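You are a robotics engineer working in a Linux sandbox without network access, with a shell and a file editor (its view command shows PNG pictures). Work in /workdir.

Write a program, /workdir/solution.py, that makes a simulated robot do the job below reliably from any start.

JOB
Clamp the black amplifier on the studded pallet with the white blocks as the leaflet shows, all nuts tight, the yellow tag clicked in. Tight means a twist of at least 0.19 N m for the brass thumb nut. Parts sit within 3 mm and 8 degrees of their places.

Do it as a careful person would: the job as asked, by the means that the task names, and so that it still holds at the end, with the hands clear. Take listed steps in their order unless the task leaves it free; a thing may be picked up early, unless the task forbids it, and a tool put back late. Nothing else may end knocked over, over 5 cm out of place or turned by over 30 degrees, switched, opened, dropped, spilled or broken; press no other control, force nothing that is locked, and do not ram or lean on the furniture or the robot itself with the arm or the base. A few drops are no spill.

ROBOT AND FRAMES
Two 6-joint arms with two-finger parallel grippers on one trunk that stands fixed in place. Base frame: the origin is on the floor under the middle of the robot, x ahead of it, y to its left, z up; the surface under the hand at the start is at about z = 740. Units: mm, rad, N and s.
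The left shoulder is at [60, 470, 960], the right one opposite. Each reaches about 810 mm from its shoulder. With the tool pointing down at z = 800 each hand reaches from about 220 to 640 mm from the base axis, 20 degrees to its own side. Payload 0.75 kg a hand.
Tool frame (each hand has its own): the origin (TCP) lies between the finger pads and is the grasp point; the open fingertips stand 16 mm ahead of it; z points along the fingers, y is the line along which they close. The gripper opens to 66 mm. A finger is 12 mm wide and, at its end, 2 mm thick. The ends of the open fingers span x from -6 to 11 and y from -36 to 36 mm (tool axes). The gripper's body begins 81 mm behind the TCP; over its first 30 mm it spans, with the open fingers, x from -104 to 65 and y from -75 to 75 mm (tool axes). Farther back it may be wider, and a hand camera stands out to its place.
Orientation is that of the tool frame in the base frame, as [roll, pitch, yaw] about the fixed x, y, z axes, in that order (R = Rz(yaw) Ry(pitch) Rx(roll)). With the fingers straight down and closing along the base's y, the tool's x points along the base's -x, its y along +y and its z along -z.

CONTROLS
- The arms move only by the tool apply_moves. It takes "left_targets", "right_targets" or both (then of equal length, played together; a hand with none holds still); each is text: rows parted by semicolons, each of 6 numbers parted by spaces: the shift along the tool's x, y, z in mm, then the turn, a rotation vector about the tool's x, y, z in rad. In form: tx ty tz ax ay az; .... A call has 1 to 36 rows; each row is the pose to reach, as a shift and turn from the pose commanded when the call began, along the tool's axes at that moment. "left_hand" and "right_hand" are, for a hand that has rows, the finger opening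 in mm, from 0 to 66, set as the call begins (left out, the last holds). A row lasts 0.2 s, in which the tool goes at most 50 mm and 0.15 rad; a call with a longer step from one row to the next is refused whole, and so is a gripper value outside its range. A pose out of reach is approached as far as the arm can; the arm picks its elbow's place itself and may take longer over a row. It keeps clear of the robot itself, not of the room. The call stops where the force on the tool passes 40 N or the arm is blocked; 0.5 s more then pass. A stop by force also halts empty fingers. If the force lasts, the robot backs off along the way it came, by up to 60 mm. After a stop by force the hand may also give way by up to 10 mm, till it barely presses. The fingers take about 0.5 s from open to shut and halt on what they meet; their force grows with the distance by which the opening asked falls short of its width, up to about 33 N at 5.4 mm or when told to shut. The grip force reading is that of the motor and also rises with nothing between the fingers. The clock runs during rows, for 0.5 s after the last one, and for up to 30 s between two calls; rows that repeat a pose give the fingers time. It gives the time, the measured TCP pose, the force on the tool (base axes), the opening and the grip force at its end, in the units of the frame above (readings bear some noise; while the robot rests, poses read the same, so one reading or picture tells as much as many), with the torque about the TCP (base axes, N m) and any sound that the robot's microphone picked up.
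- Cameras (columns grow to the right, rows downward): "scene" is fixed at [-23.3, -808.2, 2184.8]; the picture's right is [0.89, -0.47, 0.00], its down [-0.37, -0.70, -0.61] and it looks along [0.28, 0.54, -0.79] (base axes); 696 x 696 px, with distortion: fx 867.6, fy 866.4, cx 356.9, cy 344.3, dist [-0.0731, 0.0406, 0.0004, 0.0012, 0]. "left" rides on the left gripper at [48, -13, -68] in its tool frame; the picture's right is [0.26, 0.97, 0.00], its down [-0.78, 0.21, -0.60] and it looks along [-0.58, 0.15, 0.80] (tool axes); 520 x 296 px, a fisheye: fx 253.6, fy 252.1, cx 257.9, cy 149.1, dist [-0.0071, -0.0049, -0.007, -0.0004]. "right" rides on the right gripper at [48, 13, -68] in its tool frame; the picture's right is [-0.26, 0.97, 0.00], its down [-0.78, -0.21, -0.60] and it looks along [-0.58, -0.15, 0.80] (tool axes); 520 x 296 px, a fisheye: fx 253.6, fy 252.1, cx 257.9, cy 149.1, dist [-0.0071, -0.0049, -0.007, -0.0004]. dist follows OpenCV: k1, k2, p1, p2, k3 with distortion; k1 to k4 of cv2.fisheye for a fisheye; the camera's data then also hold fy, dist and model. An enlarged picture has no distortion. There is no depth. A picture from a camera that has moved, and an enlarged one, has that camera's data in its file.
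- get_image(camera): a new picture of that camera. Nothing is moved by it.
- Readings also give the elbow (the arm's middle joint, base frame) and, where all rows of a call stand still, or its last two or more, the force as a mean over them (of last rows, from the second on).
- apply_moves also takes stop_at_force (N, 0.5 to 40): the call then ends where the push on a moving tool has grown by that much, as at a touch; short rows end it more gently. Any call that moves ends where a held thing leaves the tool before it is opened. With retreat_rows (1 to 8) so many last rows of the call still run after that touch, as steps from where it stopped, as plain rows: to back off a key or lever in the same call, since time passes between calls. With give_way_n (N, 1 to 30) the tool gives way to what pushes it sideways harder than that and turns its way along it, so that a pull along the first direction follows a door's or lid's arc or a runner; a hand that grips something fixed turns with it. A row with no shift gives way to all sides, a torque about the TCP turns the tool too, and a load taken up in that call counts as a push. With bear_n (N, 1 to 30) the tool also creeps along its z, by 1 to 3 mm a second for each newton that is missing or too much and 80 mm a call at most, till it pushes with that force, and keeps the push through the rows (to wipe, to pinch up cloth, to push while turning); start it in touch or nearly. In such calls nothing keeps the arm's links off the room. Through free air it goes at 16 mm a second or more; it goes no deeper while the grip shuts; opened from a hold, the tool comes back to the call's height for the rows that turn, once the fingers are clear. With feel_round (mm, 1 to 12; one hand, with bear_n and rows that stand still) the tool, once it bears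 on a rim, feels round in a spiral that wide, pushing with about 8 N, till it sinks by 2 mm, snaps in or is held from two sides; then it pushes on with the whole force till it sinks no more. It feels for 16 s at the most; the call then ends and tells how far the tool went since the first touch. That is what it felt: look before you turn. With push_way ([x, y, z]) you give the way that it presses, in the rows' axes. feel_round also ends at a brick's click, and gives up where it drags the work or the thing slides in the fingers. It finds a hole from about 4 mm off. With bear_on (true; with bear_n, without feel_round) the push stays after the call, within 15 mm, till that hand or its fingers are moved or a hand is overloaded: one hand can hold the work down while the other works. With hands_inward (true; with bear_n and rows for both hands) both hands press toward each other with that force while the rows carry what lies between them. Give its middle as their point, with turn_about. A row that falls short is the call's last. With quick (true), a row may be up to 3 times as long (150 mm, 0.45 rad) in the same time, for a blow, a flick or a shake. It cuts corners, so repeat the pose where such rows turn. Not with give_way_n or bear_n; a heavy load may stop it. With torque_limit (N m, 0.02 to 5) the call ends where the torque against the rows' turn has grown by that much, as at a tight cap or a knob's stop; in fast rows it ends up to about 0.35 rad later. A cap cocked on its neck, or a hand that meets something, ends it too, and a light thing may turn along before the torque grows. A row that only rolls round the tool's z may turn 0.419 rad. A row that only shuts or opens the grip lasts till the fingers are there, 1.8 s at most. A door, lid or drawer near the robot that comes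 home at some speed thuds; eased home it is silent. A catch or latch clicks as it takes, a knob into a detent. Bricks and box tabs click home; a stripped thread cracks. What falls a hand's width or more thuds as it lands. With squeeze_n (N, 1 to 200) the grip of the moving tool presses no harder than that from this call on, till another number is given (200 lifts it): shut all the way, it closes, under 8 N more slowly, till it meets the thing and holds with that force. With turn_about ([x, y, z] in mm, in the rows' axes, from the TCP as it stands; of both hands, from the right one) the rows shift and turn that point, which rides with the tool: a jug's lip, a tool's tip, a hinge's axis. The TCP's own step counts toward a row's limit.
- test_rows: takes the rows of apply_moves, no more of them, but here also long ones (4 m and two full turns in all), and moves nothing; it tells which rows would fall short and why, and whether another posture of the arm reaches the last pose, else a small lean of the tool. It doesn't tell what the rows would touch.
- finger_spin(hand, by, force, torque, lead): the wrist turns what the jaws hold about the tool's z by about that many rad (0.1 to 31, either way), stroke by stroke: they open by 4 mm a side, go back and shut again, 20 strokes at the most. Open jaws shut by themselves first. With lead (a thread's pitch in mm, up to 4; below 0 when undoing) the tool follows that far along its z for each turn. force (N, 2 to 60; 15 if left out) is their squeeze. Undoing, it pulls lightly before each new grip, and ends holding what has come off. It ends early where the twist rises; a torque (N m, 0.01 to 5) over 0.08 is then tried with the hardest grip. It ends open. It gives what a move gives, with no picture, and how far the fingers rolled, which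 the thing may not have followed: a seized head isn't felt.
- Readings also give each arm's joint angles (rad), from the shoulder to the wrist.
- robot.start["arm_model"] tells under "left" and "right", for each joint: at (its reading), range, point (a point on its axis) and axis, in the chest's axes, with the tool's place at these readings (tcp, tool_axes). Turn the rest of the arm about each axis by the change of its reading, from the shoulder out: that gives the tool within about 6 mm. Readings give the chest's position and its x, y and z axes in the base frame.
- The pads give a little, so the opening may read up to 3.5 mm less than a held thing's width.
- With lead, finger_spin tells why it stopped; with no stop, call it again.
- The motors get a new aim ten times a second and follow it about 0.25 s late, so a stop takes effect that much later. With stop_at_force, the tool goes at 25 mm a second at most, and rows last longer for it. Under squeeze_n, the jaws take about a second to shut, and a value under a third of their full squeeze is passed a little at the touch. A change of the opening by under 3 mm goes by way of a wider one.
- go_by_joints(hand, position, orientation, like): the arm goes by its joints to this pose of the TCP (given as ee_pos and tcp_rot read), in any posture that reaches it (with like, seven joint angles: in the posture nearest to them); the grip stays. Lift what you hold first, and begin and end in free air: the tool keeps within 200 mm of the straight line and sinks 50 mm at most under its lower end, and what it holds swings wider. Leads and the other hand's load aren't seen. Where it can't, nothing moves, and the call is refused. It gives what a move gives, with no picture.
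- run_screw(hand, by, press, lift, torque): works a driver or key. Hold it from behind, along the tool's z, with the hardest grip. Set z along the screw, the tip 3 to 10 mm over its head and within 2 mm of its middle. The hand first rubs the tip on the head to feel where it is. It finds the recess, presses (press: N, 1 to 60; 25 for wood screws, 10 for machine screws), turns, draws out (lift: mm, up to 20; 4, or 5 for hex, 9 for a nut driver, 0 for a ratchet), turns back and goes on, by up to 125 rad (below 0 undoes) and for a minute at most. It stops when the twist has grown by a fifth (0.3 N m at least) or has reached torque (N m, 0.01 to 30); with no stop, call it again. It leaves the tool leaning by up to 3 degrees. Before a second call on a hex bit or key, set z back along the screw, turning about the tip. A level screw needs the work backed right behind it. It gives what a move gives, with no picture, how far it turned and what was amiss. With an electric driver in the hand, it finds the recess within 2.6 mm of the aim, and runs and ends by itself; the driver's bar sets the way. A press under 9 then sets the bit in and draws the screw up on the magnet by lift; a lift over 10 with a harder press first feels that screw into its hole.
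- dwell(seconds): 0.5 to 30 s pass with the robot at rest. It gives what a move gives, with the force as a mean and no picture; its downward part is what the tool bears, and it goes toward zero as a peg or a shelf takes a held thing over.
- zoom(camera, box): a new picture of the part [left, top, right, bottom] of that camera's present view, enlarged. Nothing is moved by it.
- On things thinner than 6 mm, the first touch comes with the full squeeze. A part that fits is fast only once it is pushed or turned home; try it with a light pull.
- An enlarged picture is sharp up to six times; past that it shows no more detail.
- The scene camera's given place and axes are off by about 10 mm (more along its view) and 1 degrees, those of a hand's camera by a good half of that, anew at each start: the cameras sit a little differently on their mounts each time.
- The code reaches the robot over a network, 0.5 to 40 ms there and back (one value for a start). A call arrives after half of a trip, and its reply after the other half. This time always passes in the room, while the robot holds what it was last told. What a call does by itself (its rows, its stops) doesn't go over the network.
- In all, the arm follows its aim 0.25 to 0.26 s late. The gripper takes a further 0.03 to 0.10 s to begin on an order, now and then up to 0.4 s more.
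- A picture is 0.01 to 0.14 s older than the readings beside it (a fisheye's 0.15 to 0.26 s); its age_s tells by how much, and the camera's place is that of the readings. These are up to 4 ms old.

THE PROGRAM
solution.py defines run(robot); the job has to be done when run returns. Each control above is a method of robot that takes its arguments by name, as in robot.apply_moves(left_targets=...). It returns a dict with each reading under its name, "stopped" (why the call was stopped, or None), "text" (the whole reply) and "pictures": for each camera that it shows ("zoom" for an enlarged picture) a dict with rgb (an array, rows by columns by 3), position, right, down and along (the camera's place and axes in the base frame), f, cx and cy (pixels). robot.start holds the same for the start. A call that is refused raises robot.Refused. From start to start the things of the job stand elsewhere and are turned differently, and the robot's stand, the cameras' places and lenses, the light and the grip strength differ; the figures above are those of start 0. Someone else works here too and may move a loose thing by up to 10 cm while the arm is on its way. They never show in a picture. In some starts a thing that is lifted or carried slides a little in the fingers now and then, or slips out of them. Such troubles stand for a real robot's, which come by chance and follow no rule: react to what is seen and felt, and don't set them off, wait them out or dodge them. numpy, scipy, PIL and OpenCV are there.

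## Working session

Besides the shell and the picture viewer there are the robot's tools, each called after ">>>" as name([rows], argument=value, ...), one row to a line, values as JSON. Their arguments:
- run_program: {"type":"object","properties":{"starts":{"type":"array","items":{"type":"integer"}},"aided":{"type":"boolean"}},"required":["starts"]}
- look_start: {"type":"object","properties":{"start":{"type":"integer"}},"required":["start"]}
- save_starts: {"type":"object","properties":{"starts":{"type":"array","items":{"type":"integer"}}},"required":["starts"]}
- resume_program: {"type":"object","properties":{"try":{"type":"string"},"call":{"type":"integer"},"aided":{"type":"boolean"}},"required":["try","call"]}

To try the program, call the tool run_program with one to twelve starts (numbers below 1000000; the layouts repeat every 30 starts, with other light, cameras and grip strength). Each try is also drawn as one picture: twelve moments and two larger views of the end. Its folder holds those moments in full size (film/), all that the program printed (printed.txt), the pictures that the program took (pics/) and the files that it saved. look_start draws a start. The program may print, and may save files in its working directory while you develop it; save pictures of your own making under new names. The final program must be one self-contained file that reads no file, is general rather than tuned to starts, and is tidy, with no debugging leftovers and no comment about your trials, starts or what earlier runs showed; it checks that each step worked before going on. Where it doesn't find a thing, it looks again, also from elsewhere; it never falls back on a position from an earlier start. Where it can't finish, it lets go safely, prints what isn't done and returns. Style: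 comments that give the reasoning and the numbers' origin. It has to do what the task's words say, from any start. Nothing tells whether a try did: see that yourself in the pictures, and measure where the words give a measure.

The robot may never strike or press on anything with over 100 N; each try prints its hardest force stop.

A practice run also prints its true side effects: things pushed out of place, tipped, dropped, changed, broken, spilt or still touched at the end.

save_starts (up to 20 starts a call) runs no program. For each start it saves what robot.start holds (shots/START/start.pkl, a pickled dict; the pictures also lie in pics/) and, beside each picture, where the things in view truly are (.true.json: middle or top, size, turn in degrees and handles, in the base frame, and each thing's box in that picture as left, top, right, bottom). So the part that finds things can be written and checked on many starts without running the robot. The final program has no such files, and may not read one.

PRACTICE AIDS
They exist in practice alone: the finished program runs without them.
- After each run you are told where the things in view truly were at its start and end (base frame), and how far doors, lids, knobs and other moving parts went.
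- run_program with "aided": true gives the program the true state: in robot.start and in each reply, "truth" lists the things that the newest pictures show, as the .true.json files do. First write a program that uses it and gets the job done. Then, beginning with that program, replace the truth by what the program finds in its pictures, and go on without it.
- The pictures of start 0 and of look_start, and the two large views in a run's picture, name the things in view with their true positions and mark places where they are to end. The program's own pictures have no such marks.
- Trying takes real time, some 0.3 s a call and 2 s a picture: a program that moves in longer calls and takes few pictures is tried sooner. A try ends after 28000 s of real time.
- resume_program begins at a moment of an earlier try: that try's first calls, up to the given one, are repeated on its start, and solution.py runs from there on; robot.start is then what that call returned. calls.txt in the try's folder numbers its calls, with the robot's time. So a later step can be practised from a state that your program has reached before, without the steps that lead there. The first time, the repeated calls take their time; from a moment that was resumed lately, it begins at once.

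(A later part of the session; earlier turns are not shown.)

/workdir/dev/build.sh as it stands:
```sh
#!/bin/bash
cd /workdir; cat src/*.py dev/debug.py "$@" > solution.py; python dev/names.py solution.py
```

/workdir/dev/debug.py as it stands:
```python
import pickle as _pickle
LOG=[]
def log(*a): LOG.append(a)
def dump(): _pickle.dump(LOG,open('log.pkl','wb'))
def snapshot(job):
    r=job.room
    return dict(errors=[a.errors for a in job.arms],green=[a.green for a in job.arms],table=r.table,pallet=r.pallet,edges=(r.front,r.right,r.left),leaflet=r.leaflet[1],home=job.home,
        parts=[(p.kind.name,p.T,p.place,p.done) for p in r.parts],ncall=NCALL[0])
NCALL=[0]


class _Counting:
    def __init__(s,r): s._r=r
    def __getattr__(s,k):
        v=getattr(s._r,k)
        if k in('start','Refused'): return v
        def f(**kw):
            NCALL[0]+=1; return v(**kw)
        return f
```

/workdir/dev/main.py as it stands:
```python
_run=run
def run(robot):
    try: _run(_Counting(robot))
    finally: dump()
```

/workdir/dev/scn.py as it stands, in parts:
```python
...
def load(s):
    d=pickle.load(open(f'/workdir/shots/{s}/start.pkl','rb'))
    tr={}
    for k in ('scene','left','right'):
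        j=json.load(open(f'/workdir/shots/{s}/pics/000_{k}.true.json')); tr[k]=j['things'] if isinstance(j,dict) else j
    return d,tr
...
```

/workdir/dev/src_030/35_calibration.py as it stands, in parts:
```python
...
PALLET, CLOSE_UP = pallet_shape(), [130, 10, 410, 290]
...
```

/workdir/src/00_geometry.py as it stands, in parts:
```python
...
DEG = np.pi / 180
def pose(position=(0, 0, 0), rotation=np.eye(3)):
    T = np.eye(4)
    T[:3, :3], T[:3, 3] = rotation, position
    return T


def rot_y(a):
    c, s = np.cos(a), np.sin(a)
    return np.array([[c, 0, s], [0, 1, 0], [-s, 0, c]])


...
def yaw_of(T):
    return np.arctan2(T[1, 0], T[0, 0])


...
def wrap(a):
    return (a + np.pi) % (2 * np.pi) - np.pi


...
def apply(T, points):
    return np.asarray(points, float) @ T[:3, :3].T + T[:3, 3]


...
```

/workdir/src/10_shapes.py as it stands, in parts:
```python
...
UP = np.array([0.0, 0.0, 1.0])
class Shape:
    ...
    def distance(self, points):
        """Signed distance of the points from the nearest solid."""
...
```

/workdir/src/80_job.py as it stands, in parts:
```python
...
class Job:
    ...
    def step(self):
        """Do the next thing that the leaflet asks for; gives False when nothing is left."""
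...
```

>>> run_program(starts=[210,211,212,213,214,215,216,217,218,219,220,221])

```text
start 210: the program ran to its end; ended at 1491 s after 701 calls; force stops 0; side effects: none; picture: runs/031_start210/film.png
truly, at the start (base frame, mm): studded pallet middle [381.0, 101.0, 762.0], turned -95.0 degrees; blue rest middle [304.0, 427.0, 749.0], turned 52.0 degrees; blue rest middle [297.0, 347.0, 749.0], turned 70.0 degrees; black amplifier middle [532.0, 381.0, 754.0], turned 125.0 degrees; white clamp block middle [338.0, -147.0, 749.0], turned -123.0 degrees; white clamp block middle [570.0, -121.0, 749.0], turned -110.0 degrees; white clamp block middle [400.0, -217.0, 749.0], turned -141.0 degrees; white clamp block middle [595.0, -189.0, 749.0], turned 53.0 degrees; brass thumb nut middle [408.0, -144.0, 754.0], turned -15.0 degrees; brass thumb nut middle [469.0, -143.0, 754.0], turned 78.0 degrees; brass thumb nut middle [572.0, 17.0, 754.0], turned 95.0 degrees; brass thumb nut middle [598.0, -56.0, 754.0], turned -140.0 degrees; yellow code tag middle [585.0, 144.0, 748.0], turned 136.0 degrees
truly, at the end (base frame, mm): studded pallet middle [370.0, 113.0, 762.0], turned -97.0 degrees; blue rest middle [363.0, 52.0, 761.0], turned -97.0 degrees; blue rest middle [379.0, 188.0, 761.0], turned 83.0 degrees; black amplifier middle [371.0, 120.0, 775.0], turned -97.0 degrees; white clamp block middle [420.0, 156.0, 761.0], turned 83.0 degrees; white clamp block middle [409.0, 73.0, 761.0], turned 83.0 degrees; white clamp block middle [322.0, 84.0, 761.0], turned -97.0 degrees; white clamp block middle [332.0, 166.0, 761.0], turned -96.0 degrees; brass thumb nut middle [415.0, 72.0, 784.0], turned -55.0 degrees; brass thumb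 nut middle [317.0, 84.0, 784.0], turned 84.0 degrees; brass thumb nut middle [425.0, 155.0, 784.0], turned 75.0 degrees; brass thumb nut middle [629.0, 16.0, 750.0], turned -155.0 degrees; yellow code tag middle [585.0, 144.0, 748.0], turned 136.0 degrees; box of nitrile gloves middle [621.0, -470.0, 1064.0], turned -90.0 degrees
Trouble: a thumb nut isn't where it was
Trouble: the left arm was stopped: stopped in row 1 (left hand): the held thing left the tool; the commanded pose is now the measured one
Trouble: the thumb nut doesn't go into its place
Trouble: no way is found to move a thumb nut
Trouble: no way is found to move a thumb nut
Trouble: no way is found to move a thumb nut
Trouble: no way is found to move a thumb nut
Trouble: no way is found to move a thumb nut
Trouble: no way is found to move a thumb nut
Trouble: no way is found to move a thumb nut
Trouble: no way is found to move a thumb nut
Not done: fitting a thumb nut, fitting a yellow tag

start 211: the program ran to its end; ended at 1575 s after 825 calls; force stops 0; side effects: none; picture: runs/031_start211/film.png
truly, at the start (base frame, mm): studded pallet middle [400.0, 17.0, 762.0], turned -89.0 degrees; blue rest middle [289.0, 312.0, 749.0], turned 111.0 degrees; blue rest middle [363.0, 231.0, 749.0], turned 66.0 degrees; black amplifier middle [490.0, 273.0, 754.0], turned -107.0 degrees; white clamp block middle [556.0, -236.0, 749.0], turned -41.0 degrees; white clamp block middle [385.0, -180.0, 749.0], turned -1.0 degrees; white clamp block middle [355.0, -245.0, 749.0], turned 85.0 degrees; white clamp block middle [282.0, -172.0, 749.0], turned 67.0 degrees; brass thumb nut middle [491.0, -286.0, 754.0], turned 30.0 degrees; brass thumb nut middle [502.0, -190.0, 754.0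], turned -91.0 degrees; brass thumb nut middle [607.0, -111.0, 754.0], turned -155.0 degrees; brass thumb nut middle [603.0, -339.0, 754.0], turned 108.0 degrees; yellow code tag middle [608.0, 85.0, 748.0], turned -24.0 degrees; leaflet middle [752.0, 66.0, 873.0], turned -90.0 degrees
truly, at the end (base frame, mm): studded pallet middle [377.0, 6.0, 762.0], turned -87.0 degrees; blue rest middle [381.0, -55.0, 761.0], turned -87.0 degrees; blue rest middle [374.0, 81.0, 761.0], turned 93.0 degrees; black amplifier middle [378.0, 12.0, 775.0], turned -87.0 degrees; white clamp block middle [336.0, -31.0, 761.0], turned -87.0 degrees; white clamp block middle [331.0, 52.0, 761.0], turned -86.0 degrees; white clamp block middle [423.0, -26.0, 761.0], turned 94.0 degrees; white clamp block middle [419.0, 57.0, 761.0], turned 93.0 degrees; brass thumb nut middle [429.0, -26.0, 784.0], turned 12.0 degrees; brass thumb nut middle [330.0, -32.0, 784.0], turned -82.0 degrees; brass thumb nut middle [424.0, 58.0, 784.0], turned -69.0 degrees; brass thumb nut middle [326.0, 52.0, 784.0], turned -56.0 degrees; yellow code tag middle [305.0, -99.0, 760.0], turned -81.0 degrees; box of nitrile gloves middle [621.0, -570.0, 1064.0], turned -90.0 degrees
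Trouble: a thumb nut isn't where it was
Done.

start 212: the program ran to its end; ended at 1554 s after 807 calls; force stops 0; side effects: none; picture: runs/031_start212/film.png
truly, at the start (base frame, mm): studded pallet middle [397.0, -7.0, 762.0], turned -90.0 degrees; blue rest middle [292.0, 278.0, 749.0], turned 146.0 degrees; blue rest middle [317.0, 181.0, 749.0], turned 101.0 degrees; black amplifier middle [466.0, 308.0, 754.0], turned 42.0 degrees; white clamp block middle [453.0, -276.0, 749.0], turned 169.0 degrees; white clamp block middle [346.0, -223.0, 749.0], turned 97.0 degrees; white clamp block middle [583.0, -273.0, 749.0], turned -134.0 degrees; white clamp block middle [292.0, -251.0, 749.0], turned -12.0 degrees; brass thumb nut middle [403.0, -338.0, 754.0], turned 143.0 degrees; brass thumb nut middle [525.0, -195.0, 754.0], turned -129.0 degrees; brass thumb nut middle [661.0, -261.0, 754.0], turned -133.0 degrees; brass thumb nut middle [464.0, -204.0, 754.0], turned 133.0 degrees; yellow code tag middle [578.0, 117.0, 748.0], turned 179.0 degrees; leaflet middle [772.0, 47.0, 873.0], turned -89.0 degrees
truly, at the end (base frame, mm): studded pallet middle [387.0, -11.0, 762.0], turned -91.0 degrees; blue rest middle [386.0, -72.0, 761.0], turned -92.0 degrees; blue rest middle [389.0, 64.0, 761.0], turned 89.0 degrees; black amplifier middle [387.0, -3.0, 775.0], turned -91.0 degrees; white clamp block middle [345.0, 39.0, 761.0], turned -91.0 degrees; white clamp block middle [430.0, -47.0, 761.0], turned 89.0 degrees; white clamp block middle [343.0, -44.0, 761.0], turned -91.0 degrees; white clamp block middle [431.0, 37.0, 761.0], turned 88.0 degrees; brass thumb nut middle [337.0, -45.0, 784.0], turned 97.0 degrees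; brass thumb nut middle [435.0, -47.0, 784.0], turned -76.0 degrees; brass thumb nut middle [339.0, 39.0, 784.0], turned -83.0 degrees; brass thumb nut middle [437.0, 37.0, 784.0], turned 66.0 degrees; yellow code tag middle [306.0, -110.0, 760.0], turned 145.0 degrees; box of nitrile gloves middle [621.0, -570.0, 1064.0], turned -90.0 degrees
Trouble: a thumb nut isn't where it was
Done.

start 213: the program ran to its end; ended at 1473 s after 767 calls; force stops 0; side effects: none; picture: runs/031_start213/film.png
truly, at the start (base frame, mm): studded pallet middle [360.0, -116.0, 762.0], turned -90.0 degrees; blue rest middle [309.0, 214.0, 749.0], turned 138.0 degrees; blue rest middle [303.0, 105.0, 749.0], turned -133.0 degrees; black amplifier middle [449.0, 144.0, 754.0], turned -170.0 degrees; white clamp block middle [488.0, -316.0, 749.0], turned 122.0 degrees; white clamp block middle [423.0, -363.0, 749.0], turned -137.0 degrees; white clamp block middle [569.0, -333.0, 749.0], turned 156.0 degrees; white clamp block middle [477.0, -443.0, 749.0], turned 160.0 degrees; brass thumb nut middle [320.0, -353.0, 754.0], turned -149.0 degrees; brass thumb nut middle [269.0, -327.0, 754.0], turned -96.0 degrees; brass thumb nut middle [578.0, -230.0, 754.0], turned 57.0 degrees; brass thumb nut middle [546.0, -134.0, 754.0], turned -128.0 degrees; yellow code tag middle [610.0, -132.0, 748.0], turned 7.0 degrees; box of nitrile gloves middle [621.0, -670.0, 1064.0], turned -90.0 degrees
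truly, at the end (base frame, mm): studded pallet middle [353.0, -127.0, 762.0], turned -90.0 degrees; blue rest middle [353.0, -187.0, 761.0], turned -90.0 degrees; blue rest middle [353.0, -52.0, 761.0], turned 90.0 degrees; black amplifier middle [354.0, -119.0, 775.0], turned -90.0 degrees; white clamp block middle [397.0, -161.0, 761.0], turned 89.0 degrees; white clamp block middle [309.0, -162.0, 761.0], turned -91.0 degrees; white clamp block middle [397.0, -78.0, 761.0], turned 90.0 degrees; white clamp block middle [309.0, -77.0, 761.0], turned -90.0 degrees; brass thumb nut middle [403.0, -162.0, 784.0], turned -153.0 degrees; brass thumb nut middle [304.0, -162.0, 784.0], turned 116.0 degrees; brass thumb nut middle [304.0, -78.0, 784.0], turned 59.0 degrees; brass thumb nut middle [402.0, -78.0, 784.0], turned 161.0 degrees; yellow code tag middle [276.0, -228.0, 760.0], turned 171.0 degrees
Done.

start 214: the program ran to its end; ended at 1626 s after 853 calls; force stops 0; side effects: none; picture: runs/031_start214/film.png
truly, at the start (base frame, mm): studded pallet middle [431.0, -106.0, 762.0], turned -1.0 degrees; blue rest middle [482.0, 231.0, 749.0], turned -20.0 degrees; blue rest middle [371.0, 117.0, 749.0], turned 89.0 degrees; black amplifier middle [519.0, 112.0, 754.0], turned -167.0 degrees; white clamp block middle [620.0, -335.0, 749.0], turned -179.0 degrees; white clamp block middle [360.0, -395.0, 749.0], turned -73.0 degrees; white clamp block middle [422.0, -289.0, 749.0], turned 2.0 degrees; white clamp block middle [352.0, -311.0, 749.0], turned -76.0 degrees; brass thumb nut middle [545.0, -363.0, 754.0], turned 15.0 degrees; brass thumb nut middle [419.0, -368.0, 754.0], turned -137.0 degrees; brass thumb nut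 middle [618.0, -237.0, 754.0], turned 129.0 degrees; brass thumb nut middle [428.0, -424.0, 754.0], turned 24.0 degrees; yellow code tag middle [572.0, 208.0, 748.0], turned -130.0 degrees
truly, at the end (base frame, mm): studded pallet middle [419.0, -118.0, 762.0], turned -1.0 degrees; blue rest middle [344.0, -116.0, 761.0], turned 179.0 degrees; blue rest middle [480.0, -119.0, 761.0], turned -1.0 degrees; black amplifier middle [412.0, -117.0, 775.0], turned -1.0 degrees; white clamp block middle [371.0, -73.0, 761.0], turned 179.0 degrees; white clamp block middle [370.0, -160.0, 761.0], turned 0.0 degrees; white clamp block middle [455.0, -75.0, 761.0], turned 179.0 degrees; white clamp block middle [453.0, -162.0, 761.0], turned -1.0 degrees; brass thumb nut middle [369.0, -166.0, 784.0], turned 27.0 degrees; brass thumb nut middle [453.0, -168.0, 784.0], turned 65.0 degrees; brass thumb nut middle [371.0, -68.0, 784.0], turned 119.0 degrees; brass thumb nut middle [455.0, -69.0, 784.0], turned -24.0 degrees; yellow code tag middle [519.0, -198.0, 760.0], turned 165.0 degrees
Trouble: a thumb nut isn't where it was
Done.

start 215: the program ran to its end; ended at 1169 s after 442 calls; force stops 0; side effects: none; picture: runs/031_start215/film.png
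truly, at the start (base frame, mm): studded pallet middle [432.0, 91.0, 762.0], turned -88.0 degrees; blue rest middle [669.0, 397.0, 749.0], turned 45.0 degrees; blue rest middle [305.0, 304.0, 749.0], turned -17.0 degrees; black amplifier middle [497.0, 405.0, 754.0], turned -152.0 degrees; white clamp block middle [584.0, -137.0, 749.0], turned -94.0 degrees; white clamp block middle [524.0, -125.0, 749.0], turned 86.0 degrees; white clamp block middle [291.0, -108.0, 749.0], turned 110.0 degrees; white clamp block middle [465.0, -118.0, 749.0], turned 145.0 degrees; brass thumb nut middle [407.0, -243.0, 754.0], turned 148.0 degrees; brass thumb nut middle [463.0, -201.0, 754.0], turned 16.0 degrees; brass thumb nut middle [626.0, 147.0, 754.0], turned 72.0 degrees; brass thumb nut middle [558.0, -210.0, 754.0], turned -139.0 degrees; yellow code tag middle [557.0, 288.0, 748.0], turned 167.0 degrees
truly, at the end (base frame, mm): studded pallet middle [402.0, 106.0, 762.0], turned -86.0 degrees; blue rest middle [407.0, 45.0, 761.0], turned -86.0 degrees; blue rest middle [398.0, 181.0, 761.0], turned 94.0 degrees; black amplifier middle [402.0, 112.0, 775.0], turned -86.0 degrees; white clamp block middle [652.0, -79.0, 749.0], turned -102.0 degrees; white clamp block middle [443.0, 158.0, 761.0], turned 94.0 degrees; white clamp block middle [362.0, 69.0, 761.0], turned -87.0 degrees; white clamp block middle [356.0, 152.0, 761.0], turned -86.0 degrees; brass thumb nut middle [407.0, -243.0, 754.0], turned 148.0 degrees; brass thumb nut middle [463.0, -201.0, 754.0], turned 16.0 degrees; brass thumb nut middle [626.0, 147.0, 754.0], turned 72.0 degrees; brass thumb nut middle [558.0, -210.0, 754.0], turned -139.0 degrees; yellow code tag middle [557.0, 288.0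, 748.0], turned 167.0 degrees; box of nitrile gloves middle [671.0, -470.0, 1064.0], turned -90.0 degrees
Trouble: a white block isn't where it was
Trouble: the right hand has no free way
Trouble: the right hand has no free way
Trouble: the right hand has no free way
Trouble: the right hand has no free way
Trouble: the right hand has no free way
Trouble: the right hand has no free way
Trouble: the right hand has no free way
Trouble: the right hand has no free way
Not done: fitting a white block, fitting a thumb nut, fitting a thumb nut, fitting a thumb nut, fitting a thumb nut, fitting a yellow tag, sliding the pallet back

start 216: the program ran to its end; ended at 1883 s after 972 calls; force stops 0; side effects: none; picture: runs/031_start216/film.png
truly, at the start (base frame, mm): studded pallet middle [437.0, 56.0, 762.0], turned -89.0 degrees; blue rest middle [367.0, 352.0, 749.0], turned -59.0 degrees; blue rest middle [713.0, 351.0, 749.0], turned -113.0 degrees; black amplifier middle [547.0, 312.0, 754.0], turned -96.0 degrees; white clamp block middle [317.0, -151.0, 749.0], turned -34.0 degrees; white clamp block middle [404.0, -172.0, 749.0], turned -2.0 degrees; white clamp block middle [481.0, -225.0, 749.0], turned -175.0 degrees; white clamp block middle [448.0, -280.0, 749.0], turned -21.0 degrees; brass thumb nut middle [632.0, -9.0, 754.0], turned 109.0 degrees; brass thumb nut middle [303.0, -295.0, 754.0], turned -126.0 degrees; brass thumb nut middle [539.0, -127.0, 754.0], turned -130.0 degrees; brass thumb nut middle [591.0, -177.0, 754.0], turned -75.0 degrees; yellow code tag middle [634.0, 135.0, 748.0], turned -111.0 degrees
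truly, at the end (base frame, mm): studded pallet middle [426.0, 54.0, 762.0], turned -86.0 degrees; blue rest middle [431.0, -7.0, 761.0], turned -86.0 degrees; blue rest middle [421.0, 128.0, 761.0], turned 94.0 degrees; black amplifier middle [427.0, 60.0, 775.0], turned -86.0 degrees; white clamp block middle [386.0, 15.0, 761.0], turned -86.0 degrees; white clamp block middle [467.0, 106.0, 761.0], turned 94.0 degrees; white clamp block middle [379.0, 99.0, 761.0], turned -85.0 degrees; white clamp block middle [473.0, 22.0, 761.0], turned 95.0 degrees; brass thumb nut middle [472.0, 106.0, 784.0], turned -103.0 degrees; brass thumb nut middle [380.0, 15.0, 784.0], turned -175.0 degrees; brass thumb nut middle [478.0, 23.0, 784.0], turned -142.0 degrees; brass thumb nut middle [374.0, 99.0, 784.0], turned 167.0 degrees; yellow code tag middle [356.0, -53.0, 760.0], turned -153.0 degrees
Trouble: a thumb nut doesn't sit right
Done.

start 217: the program ran to its end; ended at 1683 s after 877 calls; force stops 0; side effects: none; picture: runs/031_start217/film.png
truly, at the start (base frame, mm): studded pallet middle [447.0, -7.0, 762.0], turned -90.0 degrees; blue rest middle [350.0, 273.0, 749.0], turned 151.0 degrees; blue rest middle [341.0, 181.0, 749.0], turned 77.0 degrees; black amplifier middle [492.0, 242.0, 754.0], turned -77.0 degrees; white clamp block middle [309.0, -255.0, 749.0], turned -146.0 degrees; white clamp block middle [457.0, -268.0, 749.0], turned -8.0 degrees; white clamp block middle [603.0, -203.0, 749.0], turned -42.0 degrees; white clamp block middle [322.0, -329.0, 749.0], turned 0.0 degrees; brass thumb nut middle [620.0, 9.0, 754.0], turned -48.0 degrees; brass thumb nut middle [501.0, -205.0, 754.0], turned -66.0 degrees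; brass thumb nut middle [393.0, -188.0, 754.0], turned 164.0 degrees; brass thumb nut middle [559.0, -313.0, 754.0], turned 97.0 degrees; yellow code tag middle [620.0, 240.0, 748.0], turned 86.0 degrees
truly, at the end (base frame, mm): studded pallet middle [424.0, -22.0, 762.0], turned -96.0 degrees; blue rest middle [417.0, -83.0, 761.0], turned -96.0 degrees; blue rest middle [432.0, 53.0, 761.0], turned 84.0 degrees; black amplifier middle [425.0, -14.0, 775.0], turned -96.0 degrees; white clamp block middle [463.0, -61.0, 761.0], turned 84.0 degrees; white clamp block middle [377.0, -52.0, 761.0], turned -96.0 degrees; white clamp block middle [472.0, 22.0, 761.0], turned 84.0 degrees; white clamp block middle [386.0, 31.0, 761.0], turned -96.0 degrees; brass thumb nut middle [380.0, 32.0, 784.0], turned 170.0 degrees; brass thumb nut middle [478.0, 21.0, 784.0], turned -140.0 degrees; brass thumb nut middle [469.0, -62.0, 784.0], turned 139.0 degrees; brass thumb nut middle [371.0, -52.0, 784.0], turned 80.0 degrees; yellow code tag middle [336.0, -114.0, 760.0], turned -10.0 degrees
Trouble: a black amplifier isn't where it was
Trouble: the right arm was stopped: stopped in row 12 (right hand): the held thing left the tool; the commanded pose is now the measured one
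Trouble: a thumb nut isn't where it was
Done.

start 218: the program ran to its end; ended at 1548 s after 833 calls; force stops 0; side effects: none; picture: runs/031_start218/film.png
truly, at the start (base frame, mm): studded pallet middle [410.0, -10.0, 762.0], turned -91.0 degrees; blue rest middle [316.0, 194.0, 749.0], turned 147.0 degrees; blue rest middle [328.0, 338.0, 749.0], turned -85.0 degrees; black amplifier middle [493.0, 289.0, 754.0], turned -85.0 degrees; white clamp block middle [414.0, -302.0, 749.0], turned 60.0 degrees; white clamp block middle [551.0, -227.0, 749.0], turned 163.0 degrees; white clamp block middle [326.0, -228.0, 749.0], turned -67.0 degrees; white clamp block middle [479.0, -284.0, 749.0], turned -103.0 degrees; brass thumb nut middle [616.0, -2.0, 754.0], turned 26.0 degrees; brass thumb nut middle [660.0, -167.0, 754.0], turned 149.0 degrees; brass thumb nut middle [668.0, -109.0, 754.0], turned -143.0 degrees; brass thumb nut middle [611.0, -229.0, 754.0], turned 93.0 degrees; yellow code tag middle [604.0, 179.0, 748.0], turned 96.0 degrees
truly, at the end (base frame, mm): studded pallet middle [391.0, -3.0, 762.0], turned -92.0 degrees; blue rest middle [394.0, 73.0, 761.0], turned 88.0 degrees; blue rest middle [390.0, -64.0, 761.0], turned -92.0 degrees; black amplifier middle [392.0, 5.0, 775.0], turned -92.0 degrees; white clamp block middle [437.0, 45.0, 761.0], turned 88.0 degrees; white clamp block middle [434.0, -40.0, 761.0], turned 88.0 degrees; white clamp block middle [347.0, -36.0, 761.0], turned -92.0 degrees; white clamp block middle [350.0, 48.0, 761.0], turned -92.0 degrees; brass thumb nut middle [439.0, -40.0, 784.0], turned -179.0 degrees; brass thumb nut middle [442.0, 44.0, 784.0], turned 152.0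 degrees; brass thumb nut middle [344.0, 48.0, 784.0], turned -135.0 degrees; brass thumb nut middle [341.0, -36.0, 784.0], turned 70.0 degrees; yellow code tag middle [310.0, -101.0, 760.0], turned 19.0 degrees
Done.

start 219: the program ran to its end; ended at 1779 s after 910 calls; force stops 0; side effects: none; picture: runs/031_start219/film.png
truly, at the start (base frame, mm): studded pallet middle [438.0, 87.0, 762.0], turned -88.0 degrees; blue rest middle [304.0, 400.0, 749.0], turned -178.0 degrees; blue rest middle [643.0, 266.0, 749.0], turned -171.0 degrees; black amplifier middle [446.0, 351.0, 754.0], turned 61.0 degrees; white clamp block middle [348.0, -201.0, 749.0], turned -87.0 degrees; white clamp block middle [519.0, -243.0, 749.0], turned -121.0 degrees; white clamp block middle [489.0, -104.0, 749.0], turned -76.0 degrees; white clamp block middle [579.0, -176.0, 749.0], turned -72.0 degrees; brass thumb nut middle [294.0, -219.0, 754.0], turned 7.0 degrees; brass thumb nut middle [661.0, -230.0, 754.0], turned -46.0 degrees; brass thumb nut middle [560.0, -95.0, 754.0], turned 2.0 degrees; brass thumb nut middle [634.0, 15.0, 754.0], turned 97.0 degrees; yellow code tag middle [622.0, 128.0, 748.0], turned 58.0 degrees
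truly, at the end (base frame, mm): studded pallet middle [434.0, 93.0, 762.0], turned -90.0 degrees; blue rest middle [435.0, 31.0, 761.0], turned -90.0 degrees; blue rest middle [434.0, 168.0, 761.0], turned 90.0 degrees; black amplifier middle [435.0, 99.0, 775.0], turned -90.0 degrees; white clamp block middle [478.0, 141.0, 761.0], turned 90.0 degrees; white clamp block middle [390.0, 141.0, 761.0], turned -90.0 degrees; white clamp block middle [390.0, 57.0, 761.0], turned -90.0 degrees; white clamp block middle [478.0, 57.0, 761.0], turned 90.0 degrees; brass thumb nut middle [483.0, 58.0, 784.0], turned 14.0 degrees; brass thumb nut middle [385.0, 141.0, 784.0], turned 145.0 degrees; brass thumb nut middle [385.0, 57.0, 784.0], turned -3.0 degrees; brass thumb nut middle [483.0, 142.0, 784.0], turned 14.0 degrees; yellow code tag middle [356.0, -9.0, 760.0], turned 41.0 degrees
Trouble: a white block isn't where it was
Done.

start 220: the program ran to its end; ended at 1731 s after 891 calls; force stops 0; side effects: none; picture: runs/031_start220/film.png
truly, at the start (base frame, mm): studded pallet middle [414.0, 46.0, 762.0], turned -86.0 degrees; blue rest middle [618.0, 148.0, 749.0], turned 133.0 degrees; blue rest middle [346.0, 299.0, 749.0], turned -7.0 degrees; black amplifier middle [574.0, 328.0, 754.0], turned 57.0 degrees; white clamp block middle [484.0, -254.0, 749.0], turned -142.0 degrees; white clamp block middle [406.0, -271.0, 749.0], turned 125.0 degrees; white clamp block middle [650.0, -228.0, 749.0], turned -100.0 degrees; white clamp block middle [324.0, -221.0, 749.0], turned -22.0 degrees; brass thumb nut middle [558.0, -198.0, 754.0], turned -111.0 degrees; brass thumb nut middle [586.0, -267.0, 754.0], turned -172.0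 degrees; brass thumb nut middle [627.0, 42.0, 754.0], turned 45.0 degrees; brass thumb nut middle [630.0, -121.0, 754.0], turned 123.0 degrees; yellow code tag middle [421.0, 301.0, 748.0], turned 8.0 degrees; fuse tray middle [631.0, -740.0, 1058.0], turned -90.0 degrees; box of nitrile gloves middle [671.0, -520.0, 1064.0], turned -90.0 degrees; green circuit board middle [651.0, -979.0, 1078.0], turned 90.0 degrees
truly, at the end (base frame, mm): studded pallet middle [409.0, 51.0, 762.0], turned -87.0 degrees; blue rest middle [413.0, -10.0, 761.0], turned -87.0 degrees; blue rest middle [405.0, 126.0, 761.0], turned 93.0 degrees; black amplifier middle [409.0, 57.0, 775.0], turned -87.0 degrees; white clamp block middle [363.0, 97.0, 761.0], turned -86.0 degrees; white clamp block middle [450.0, 102.0, 761.0], turned 93.0 degrees; white clamp block middle [455.0, 19.0, 761.0], turned 94.0 degrees; white clamp block middle [368.0, 13.0, 761.0], turned -86.0 degrees; brass thumb nut middle [362.0, 13.0, 784.0], turned -94.0 degrees; brass thumb nut middle [357.0, 97.0, 784.0], turned -23.0 degrees; brass thumb nut middle [455.0, 103.0, 784.0], turned -63.0 degrees; brass thumb nut middle [461.0, 19.0, 784.0], turned 127.0 degrees; yellow code tag middle [338.0, -55.0, 760.0], turned -19.0 degrees
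Done.

start 221: the program ran to its end; ended at 1631 s after 853 calls; force stops 0; side effects: none; picture: runs/031_start221/film.png
truly, at the start (base frame, mm): studded pallet middle [498.0, -11.0, 762.0], turned -91.0 degrees; blue rest middle [364.0, 263.0, 749.0], turned 34.0 degrees; blue rest middle [444.0, 197.0, 749.0], turned 154.0 degrees; black amplifier middle [570.0, 239.0, 754.0], turned -107.0 degrees; white clamp block middle [386.0, -242.0, 749.0], turned 164.0 degrees; white clamp block middle [686.0, -176.0, 749.0], turned -104.0 degrees; white clamp block middle [602.0, -214.0, 749.0], turned -57.0 degrees; white clamp block middle [513.0, -233.0, 749.0], turned -138.0 degrees; brass thumb nut middle [682.0, -106.0, 754.0], turned 2.0 degrees; brass thumb nut middle [564.0, -333.0, 754.0], turned -165.0 degrees; brass thumb nut middle [455.0, -215.0, 754.0], turned 13.0 degrees; brass thumb nut middle [369.0, -369.0, 754.0], turned -153.0 degrees; yellow code tag middle [449.0, 317.0, 748.0], turned -41.0 degrees
truly, at the end (base frame, mm): studded pallet middle [477.0, 3.0, 762.0], turned -91.0 degrees; blue rest middle [478.0, 79.0, 761.0], turned 89.0 degrees; blue rest middle [477.0, -58.0, 761.0], turned -91.0 degrees; black amplifier middle [478.0, 11.0, 775.0], turned -91.0 degrees; white clamp block middle [521.0, -32.0, 761.0], turned 88.0 degrees; white clamp block middle [521.0, 52.0, 761.0], turned 89.0 degrees; white clamp block middle [433.0, -31.0, 761.0], turned -91.0 degrees; white clamp block middle [435.0, 53.0, 761.0], turned -91.0 degrees; brass thumb nut middle [527.0, 52.0, 784.0], turned 7.0 degrees; brass thumb nut middle [526.0, -32.0, 784.0], turned -94.0 degrees; brass thumb nut middle [429.0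, 53.0, 784.0], turned 21.0 degrees; brass thumb nut middle [427.0, -31.0, 784.0], turned -141.0 degrees; yellow code tag middle [398.0, -97.0, 760.0], turned 63.0 degrees
Done.
```

```bash
cd /workdir/dev; cp ../solution.py final_031.py; ./build.sh dev/main.py
```

```text
(no output)
```

View /workdir/runs/031_start215/film.png

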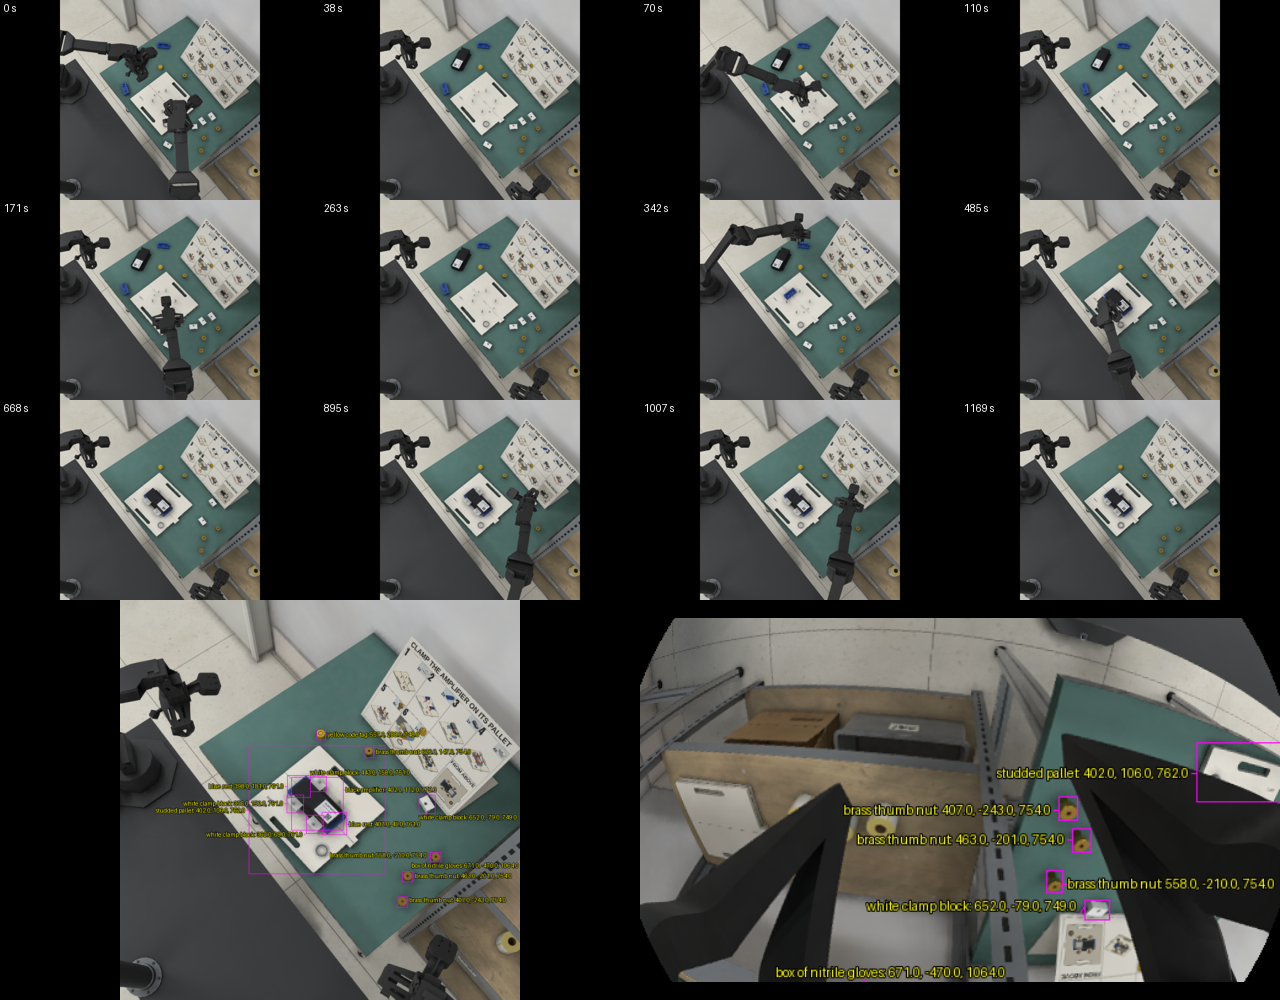

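>>> run_program(starts=[210,215,216], aided=true)

```text
start 210: the program ran to its end; ended at 1634 s after 847 calls; force stops 0; side effects: none; picture: runs/032_start210/film.png
truly, at the start (base frame, mm): studded pallet middle [381.0, 101.0, 762.0], turned -95.0 degrees; blue rest middle [304.0, 427.0, 749.0], turned 52.0 degrees; blue rest middle [297.0, 347.0, 749.0], turned 70.0 degrees; black amplifier middle [532.0, 381.0, 754.0], turned 125.0 degrees; white clamp block middle [338.0, -147.0, 749.0], turned -123.0 degrees; white clamp block middle [570.0, -121.0, 749.0], turned -110.0 degrees; white clamp block middle [400.0, -217.0, 749.0], turned -141.0 degrees; white clamp block middle [595.0, -189.0, 749.0], turned 53.0 degrees; brass thumb nut middle [408.0, -144.0, 754.0], turned -15.0 degrees; brass thumb nut middle [469.0, -143.0, 754.0], turned 78.0 degrees; brass thumb nut middle [572.0, 17.0, 754.0], turned 95.0 degrees; brass thumb nut middle [598.0, -56.0, 754.0], turned -140.0 degrees; yellow code tag middle [585.0, 144.0, 748.0], turned 136.0 degrees
truly, at the end (base frame, mm): studded pallet middle [373.0, 108.0, 762.0], turned -95.0 degrees; blue rest middle [368.0, 47.0, 761.0], turned -96.0 degrees; blue rest middle [380.0, 182.0, 761.0], turned 85.0 degrees; black amplifier middle [374.0, 115.0, 775.0], turned -96.0 degrees; white clamp block middle [421.0, 153.0, 761.0], turned 85.0 degrees; white clamp block middle [413.0, 69.0, 761.0], turned 85.0 degrees; white clamp block middle [326.0, 76.0, 761.0], turned -96.0 degrees; white clamp block middle [335.0, 160.0, 761.0], turned -95.0 degrees; brass thumb nut middle [419.0, 68.0, 784.0], turned -15.0 degrees; brass thumb nut middle [321.0, 77.0, 784.0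], turned 80.0 degrees; brass thumb nut middle [329.0, 161.0, 784.0], turned 127.0 degrees; brass thumb nut middle [427.0, 152.0, 784.0], turned -142.0 degrees; yellow code tag middle [286.0, 14.0, 760.0], turned -64.0 degrees; box of nitrile gloves middle [621.0, -470.0, 1064.0], turned -90.0 degrees
Trouble: a blue rest isn't where it was
Trouble: the left arm was stopped: stopped in row 5 (left hand): the held thing left the tool; the commanded pose is now the measured one
Trouble: a thumb nut doesn't sit right
Done.

start 215: the program ran to its end; ended at 1657 s after 872 calls; force stops 0; side effects: none; picture: runs/032_start215/film.png
truly, at the start (base frame, mm): studded pallet middle [432.0, 91.0, 762.0], turned -88.0 degrees; blue rest middle [669.0, 397.0, 749.0], turned 45.0 degrees; blue rest middle [305.0, 304.0, 749.0], turned -17.0 degrees; black amplifier middle [497.0, 405.0, 754.0], turned -152.0 degrees; white clamp block middle [584.0, -137.0, 749.0], turned -94.0 degrees; white clamp block middle [524.0, -125.0, 749.0], turned 86.0 degrees; white clamp block middle [291.0, -108.0, 749.0], turned 110.0 degrees; white clamp block middle [465.0, -118.0, 749.0], turned 145.0 degrees; brass thumb nut middle [407.0, -243.0, 754.0], turned 148.0 degrees; brass thumb nut middle [463.0, -201.0, 754.0], turned 16.0 degrees; brass thumb nut middle [626.0, 147.0, 754.0], turned 72.0 degrees; brass thumb nut middle [558.0, -210.0, 754.0], turned -139.0 degrees; yellow code tag middle [557.0, 288.0, 748.0], turned 167.0 degrees
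truly, at the end (base frame, mm): studded pallet middle [425.0, 94.0, 762.0], turned -88.0 degrees; blue rest middle [426.0, 32.0, 761.0], turned -88.0 degrees; blue rest middle [423.0, 169.0, 761.0], turned 92.0 degrees; black amplifier middle [425.0, 100.0, 775.0], turned -88.0 degrees; white clamp block middle [382.0, 58.0, 761.0], turned -88.0 degrees; white clamp block middle [469.0, 60.0, 761.0], turned 92.0 degrees; white clamp block middle [467.0, 144.0, 761.0], turned 91.0 degrees; white clamp block middle [380.0, 142.0, 761.0], turned -88.0 degrees; brass thumb nut middle [377.0, 57.0, 784.0], turned 161.0 degrees; brass thumb nut middle [472.0, 144.0, 784.0], turned 35.0 degrees; brass thumb nut middle [475.0, 60.0, 784.0], turned 40.0 degrees; brass thumb nut middle [374.0, 141.0, 784.0], turned -169.0 degrees; yellow code tag middle [350.0, -10.0, 760.0], turned 137.0 degrees
Done.

start 216: the program ran to its end; ended at 1992 s after 1012 calls; force stops 0; side effects: none; picture: runs/032_start216/film.png
truly, at the start (base frame, mm): studded pallet middle [437.0, 56.0, 762.0], turned -89.0 degrees; blue rest middle [367.0, 352.0, 749.0], turned -59.0 degrees; blue rest middle [713.0, 351.0, 749.0], turned -113.0 degrees; black amplifier middle [547.0, 312.0, 754.0], turned -96.0 degrees; white clamp block middle [317.0, -151.0, 749.0], turned -34.0 degrees; white clamp block middle [404.0, -172.0, 749.0], turned -2.0 degrees; white clamp block middle [481.0, -225.0, 749.0], turned -175.0 degrees; white clamp block middle [448.0, -280.0, 749.0], turned -21.0 degrees; brass thumb nut middle [632.0, -9.0, 754.0], turned 109.0 degrees; brass thumb nut middle [303.0, -295.0, 754.0], turned -126.0 degrees; brass thumb nut middle [539.0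, -127.0, 754.0], turned -130.0 degrees; brass thumb nut middle [591.0, -177.0, 754.0], turned -75.0 degrees; yellow code tag middle [634.0, 135.0, 748.0], turned -111.0 degrees
truly, at the end (base frame, mm): studded pallet middle [430.0, 59.0, 762.0], turned -88.0 degrees; blue rest middle [433.0, -3.0, 761.0], turned -88.0 degrees; blue rest middle [428.0, 134.0, 761.0], turned 92.0 degrees; black amplifier middle [431.0, 65.0, 775.0], turned -88.0 degrees; white clamp block middle [388.0, 22.0, 761.0], turned -89.0 degrees; white clamp block middle [472.0, 109.0, 761.0], turned 92.0 degrees; white clamp block middle [385.0, 106.0, 761.0], turned -90.0 degrees; white clamp block middle [475.0, 25.0, 761.0], turned 92.0 degrees; brass thumb nut middle [478.0, 109.0, 784.0], turned -104.0 degrees; brass thumb nut middle [382.0, 22.0, 784.0], turned -124.0 degrees; brass thumb nut middle [480.0, 25.0, 784.0], turned -125.0 degrees; brass thumb nut middle [379.0, 106.0, 784.0], turned -61.0 degrees; yellow code tag middle [356.0, -45.0, 760.0], turned -169.0 degrees
Trouble: the white block doesn't go into its place
Done.
```

```bash
cd /workdir/dev; cat > /tmp/d.py <<'EOF'
from an import *
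import glob
for d in sorted(glob.glob('/workdir/runs/0[23]*')):
    if not os.path.exists(d+'/log.pkl') or int(d.split('/')[-1][:3])<24: continue
    L=pickle.load(open(d+'/log.pkl','rb')); mv=None; step=None
    for i,l in enumerate(L):
        if l[0]=='step': step=l[3]
        if l[0]=='move': mv=l
        if l[0]=='trouble' and "isn't where it was" in l[1] and mv is not None and 'pallet' not in l[1] and mv[3][2,2]>.99 and mv[3][2,3]<746:
            nxt=[m for m in L[i:] if m[0]=='step'][1:2]
            if not nxt: continue
            old=[p for p in step['parts'] if p[0]==mv[1]]
            new=[p for p in nxt[0][3]['parts'] if p[0]==mv[1] and all(norm(p[1][:2,3]-o[1][:2,3])>10 for o in old)]
            if new:
                T=new[0][1]; lf=apply(inv(step['leaflet']@pose(rotation=rot_y(-35*DEG))),T[:3,3])
                print(d.split('/')[-1],mv[1],mv[3][:2,3].round(),'->',T[:2,3].round(),'d',round(norm(T[:2,3]-mv[3][:2,3])),'turn',round(wrap(yaw_of(T)-yaw_of(mv[3]))/DEG),'r',[round(norm(T[:2,3]-(60,s*470))) for s in(1,-1)],'leaf',lf[:2].round(),'pal',round(float(PALLET.distance(apply(inv(step['pallet']),T[:3,3]+5*UP)))),'front',round(T[0,3]-step['edges'][0]),'right',round(T[1,3]-step['edges'][1]))
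EOF
PYTHONPATH=.:$PYTHONPATH timeout 550 python /tmp/d.py; python an2.py 032_start210 | grep -B1 -A3 '!!' | cut -c1-260;  python an2.py 032_start216 | grep -B1 -A3 '!!' | cut -c1-360
```

```text
025_start34 thumb nut [ 421. -370.] -> [ 492. -420.] d 87 turn -8 r [989, 435] leaf [-235. -273.] pal 174 front 242 right 75
025_start60 white block [ 340. -145.] -> [334.  70.] d 215 turn 28 r [485, 605] leaf [-338.   63.] pal 3 front 135 right 361
027_start100 thumb nut [ 597. -264.] -> [ 579. -212.] d 55 turn 0 r [856, 579] leaf [-134. -200.] pal 174 front 323 right 127
027_start109 white block [ 510. -389.] -> [ 563. -414.] d 59 turn -25 r [1018, 507] leaf [-138. -356.] pal 202 front 361 right 30
027_start96 blue rest [707. 360.] -> [771. 383.] d 68 turn -4 r [717, 1110] leaf [ 57. 443.] pal 301 front 533 right 716
027_start99 blue rest [305. 399.] -> [289. 331.] d 69 turn -1 r [268, 833] leaf [-401.  306.] pal 77 front 42 right 622
028_start123 amplifier [445. 138.] -> [487. 170.] d 52 turn -2 r [522, 769] leaf [-180.  257.] pal 142 front 297 right 665
028_start127 amplifier [496. 249.] -> [488. 322.] d 74 turn -1 r [453, 900] leaf [-218.  358.] pal 171 front 235 right 706
028_start137 blue rest [345. 163.] -> [413. 154.] d 68 turn 20 r [474, 716] leaf [-298.  246.] pal 108 front 166 right 589
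028_start149 blue rest [324. 428.] -> [376. 395.] d 62 turn -6 r [325, 921] leaf [-259.  402.] pal 145 front 168 right 683
029_start151 black amplifier [494. 273.] -> [550. 260.] d 58 turn -16 r [533, 880] leaf [-108.  194.] pal 118 front 348 right 650
029_start152 blue rest [318. 182.] -> [369. 176.] d 51 turn 3 r [426, 717] leaf [-307.  131.] pal 37 front 170 right 569
029_start160 blue rest [629. 148.] -> [584.  70.] d 90 turn 4 r [659, 752] leaf [-124.   82.] pal 58 front 328 right 409
030_start184 thumb nut [ 547. -367.] -> [ 439. -383.] d 109 turn 170 r [934, 389] leaf [-295. -231.] pal 138 front 189 right 112
032_start210 blue rest [305. 428.] -> [300. 367.] d 61 turn 3 r [261, 870] leaf [-361.  359.] pal 111 front 101 right 658
#1 t=281 c113 p51 rest l [305, 428]>[376, 39] ln0  
  !! a blue rest isn't where it was
#2 t=290 c116 p52 
#3 t=307 c122 p55 rest l [300, 367]>[376, 39] ln0   <load 0.92 [0, 0, -1, 0, 0, 0]> entry=5.9(-0.9,0.5) pressed=2.4(-0.0,-0.7) home=-0.5(-0.9,0.5) FIT[-0.0, 0.3, -0.8]1d 0.97
#4 t=362 c147 p59 amplifier l [535, 384]>[382, 108] ln8  
  !! the left arm was stopped: stopped in row 5 (left hand): the held thing left the tool; the  <lost black amplifier [531. 385. 788.]>
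#5 t=380 c155 p61 
#6 t=405 c164 p65 amplifier l [534, 382]>[382, 108] ln8   <load 0.94 [0, 0, -1, 0, 0, 0]> entry=6.4(0.0,-0.2) home=6.4(0.0,-0.2) {[0.1, 0.0, -5.3]} felt home=1.2(0.0,-0.4) FIT[-0.5, -0.6, 0.5]0d 0.93
#7 t=454 c188 p69 block r [402, -218]>[334, 70] ln15   <load 0.93 [0, 1, -1, 1, 0, 0]> entry=29.5(0.2,-0.4) pressed=24.5(0.4,1.1) home=3.0(0.0,-0.0) pressed home=0.1(0.6,0.2) FIT[0.6, -0.2, 0.1]1d 1.00
--
#18 t=1156 c571 p123 nut r [599, -56]>[334, 156] ln30   <load 0.99 [1, 2, 1, -1, 1, 0]> <load 0.93 [0, 0, 0, 0, 0, 0]> entry=8.9(6.7,-2.1) pressed=-2.3(16.2,7.8) FIT[-0.2, 0.1, -0.3]0d 0.10 FIT[-0.3, 0.1, 0.2]0d 0.23 FIT[0.2, 0.3, 0.3]0d 0.20 FIT[-0.3, -1.0, 1
  !! a thumb nut doesn't sit right
#19 t=1231 c607 p131 
#20 t=1234 c610 p133 nut l [316, 146]>[432, 146] ln0   <load 0.88 [0, -1, 0, 0, 0, 0]> entry=2.2(0.7,0.2) home=0.5(0.4,-0.4) FIT[0.1, -0.0, -0.4]0d 0.92
#21 t=1264 c630 p137  <nut 0.97 [0.3, -0.0, 0.4]> s23.7 <nut 0.91 [0.4, -0.1, 0.4]> s22.8 <nut 0.89 [0.6, -0.1, 0.4]> s22.0 <nut 0.87 [0.3, -0.1, 0.5]> s21.2 <nut 0.89 [0.5, -0.2, 0.5]> s20.4 <nut 0.89 [0.4, -0.1, 0.7]> s19.5 <nut 0.88 [0.4, -0.2, 0.6]> s18.7 
#11 t=711 c350 p94 block l [311, -113]>[436, 55] ln15   <load 0.91 [0, 2, 3, 4, 0, 0]> <load 0.91 [0, 0, 0, 0, 0, 0]> entry=34.1(-0.3,1.4) pressed=34.9(0.3,1.6) {[-0.1, 0.4, -0.2]} felt=33.6(0.7,0.6) <load 0.91 [0, 0, 0, 0, 0, 0]> entry=35.3(-0.7,1.4) pressed=34.9(-0.4,0.3) {[-0.5, 0.4, -0.2]} felt=34.4(0.5,0.3) <load 0.83 [0, 0, 1, -1, 0, 0]> entry=35.4(-0.
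  !! the white block doesn't go into its place
#12 t=827 c394 p100  <load 0.91 [0, 0, -1, 1, 0, 0]>
#13 t=844 c403 p102 block l [583, 95]>[485, -8] ln30 wait  <load 0.92 [1, 1, 1, 0, 0, 0]>
#14 t=878 c424 p106 block l [485, -8]>[435, 56] ln15  
```

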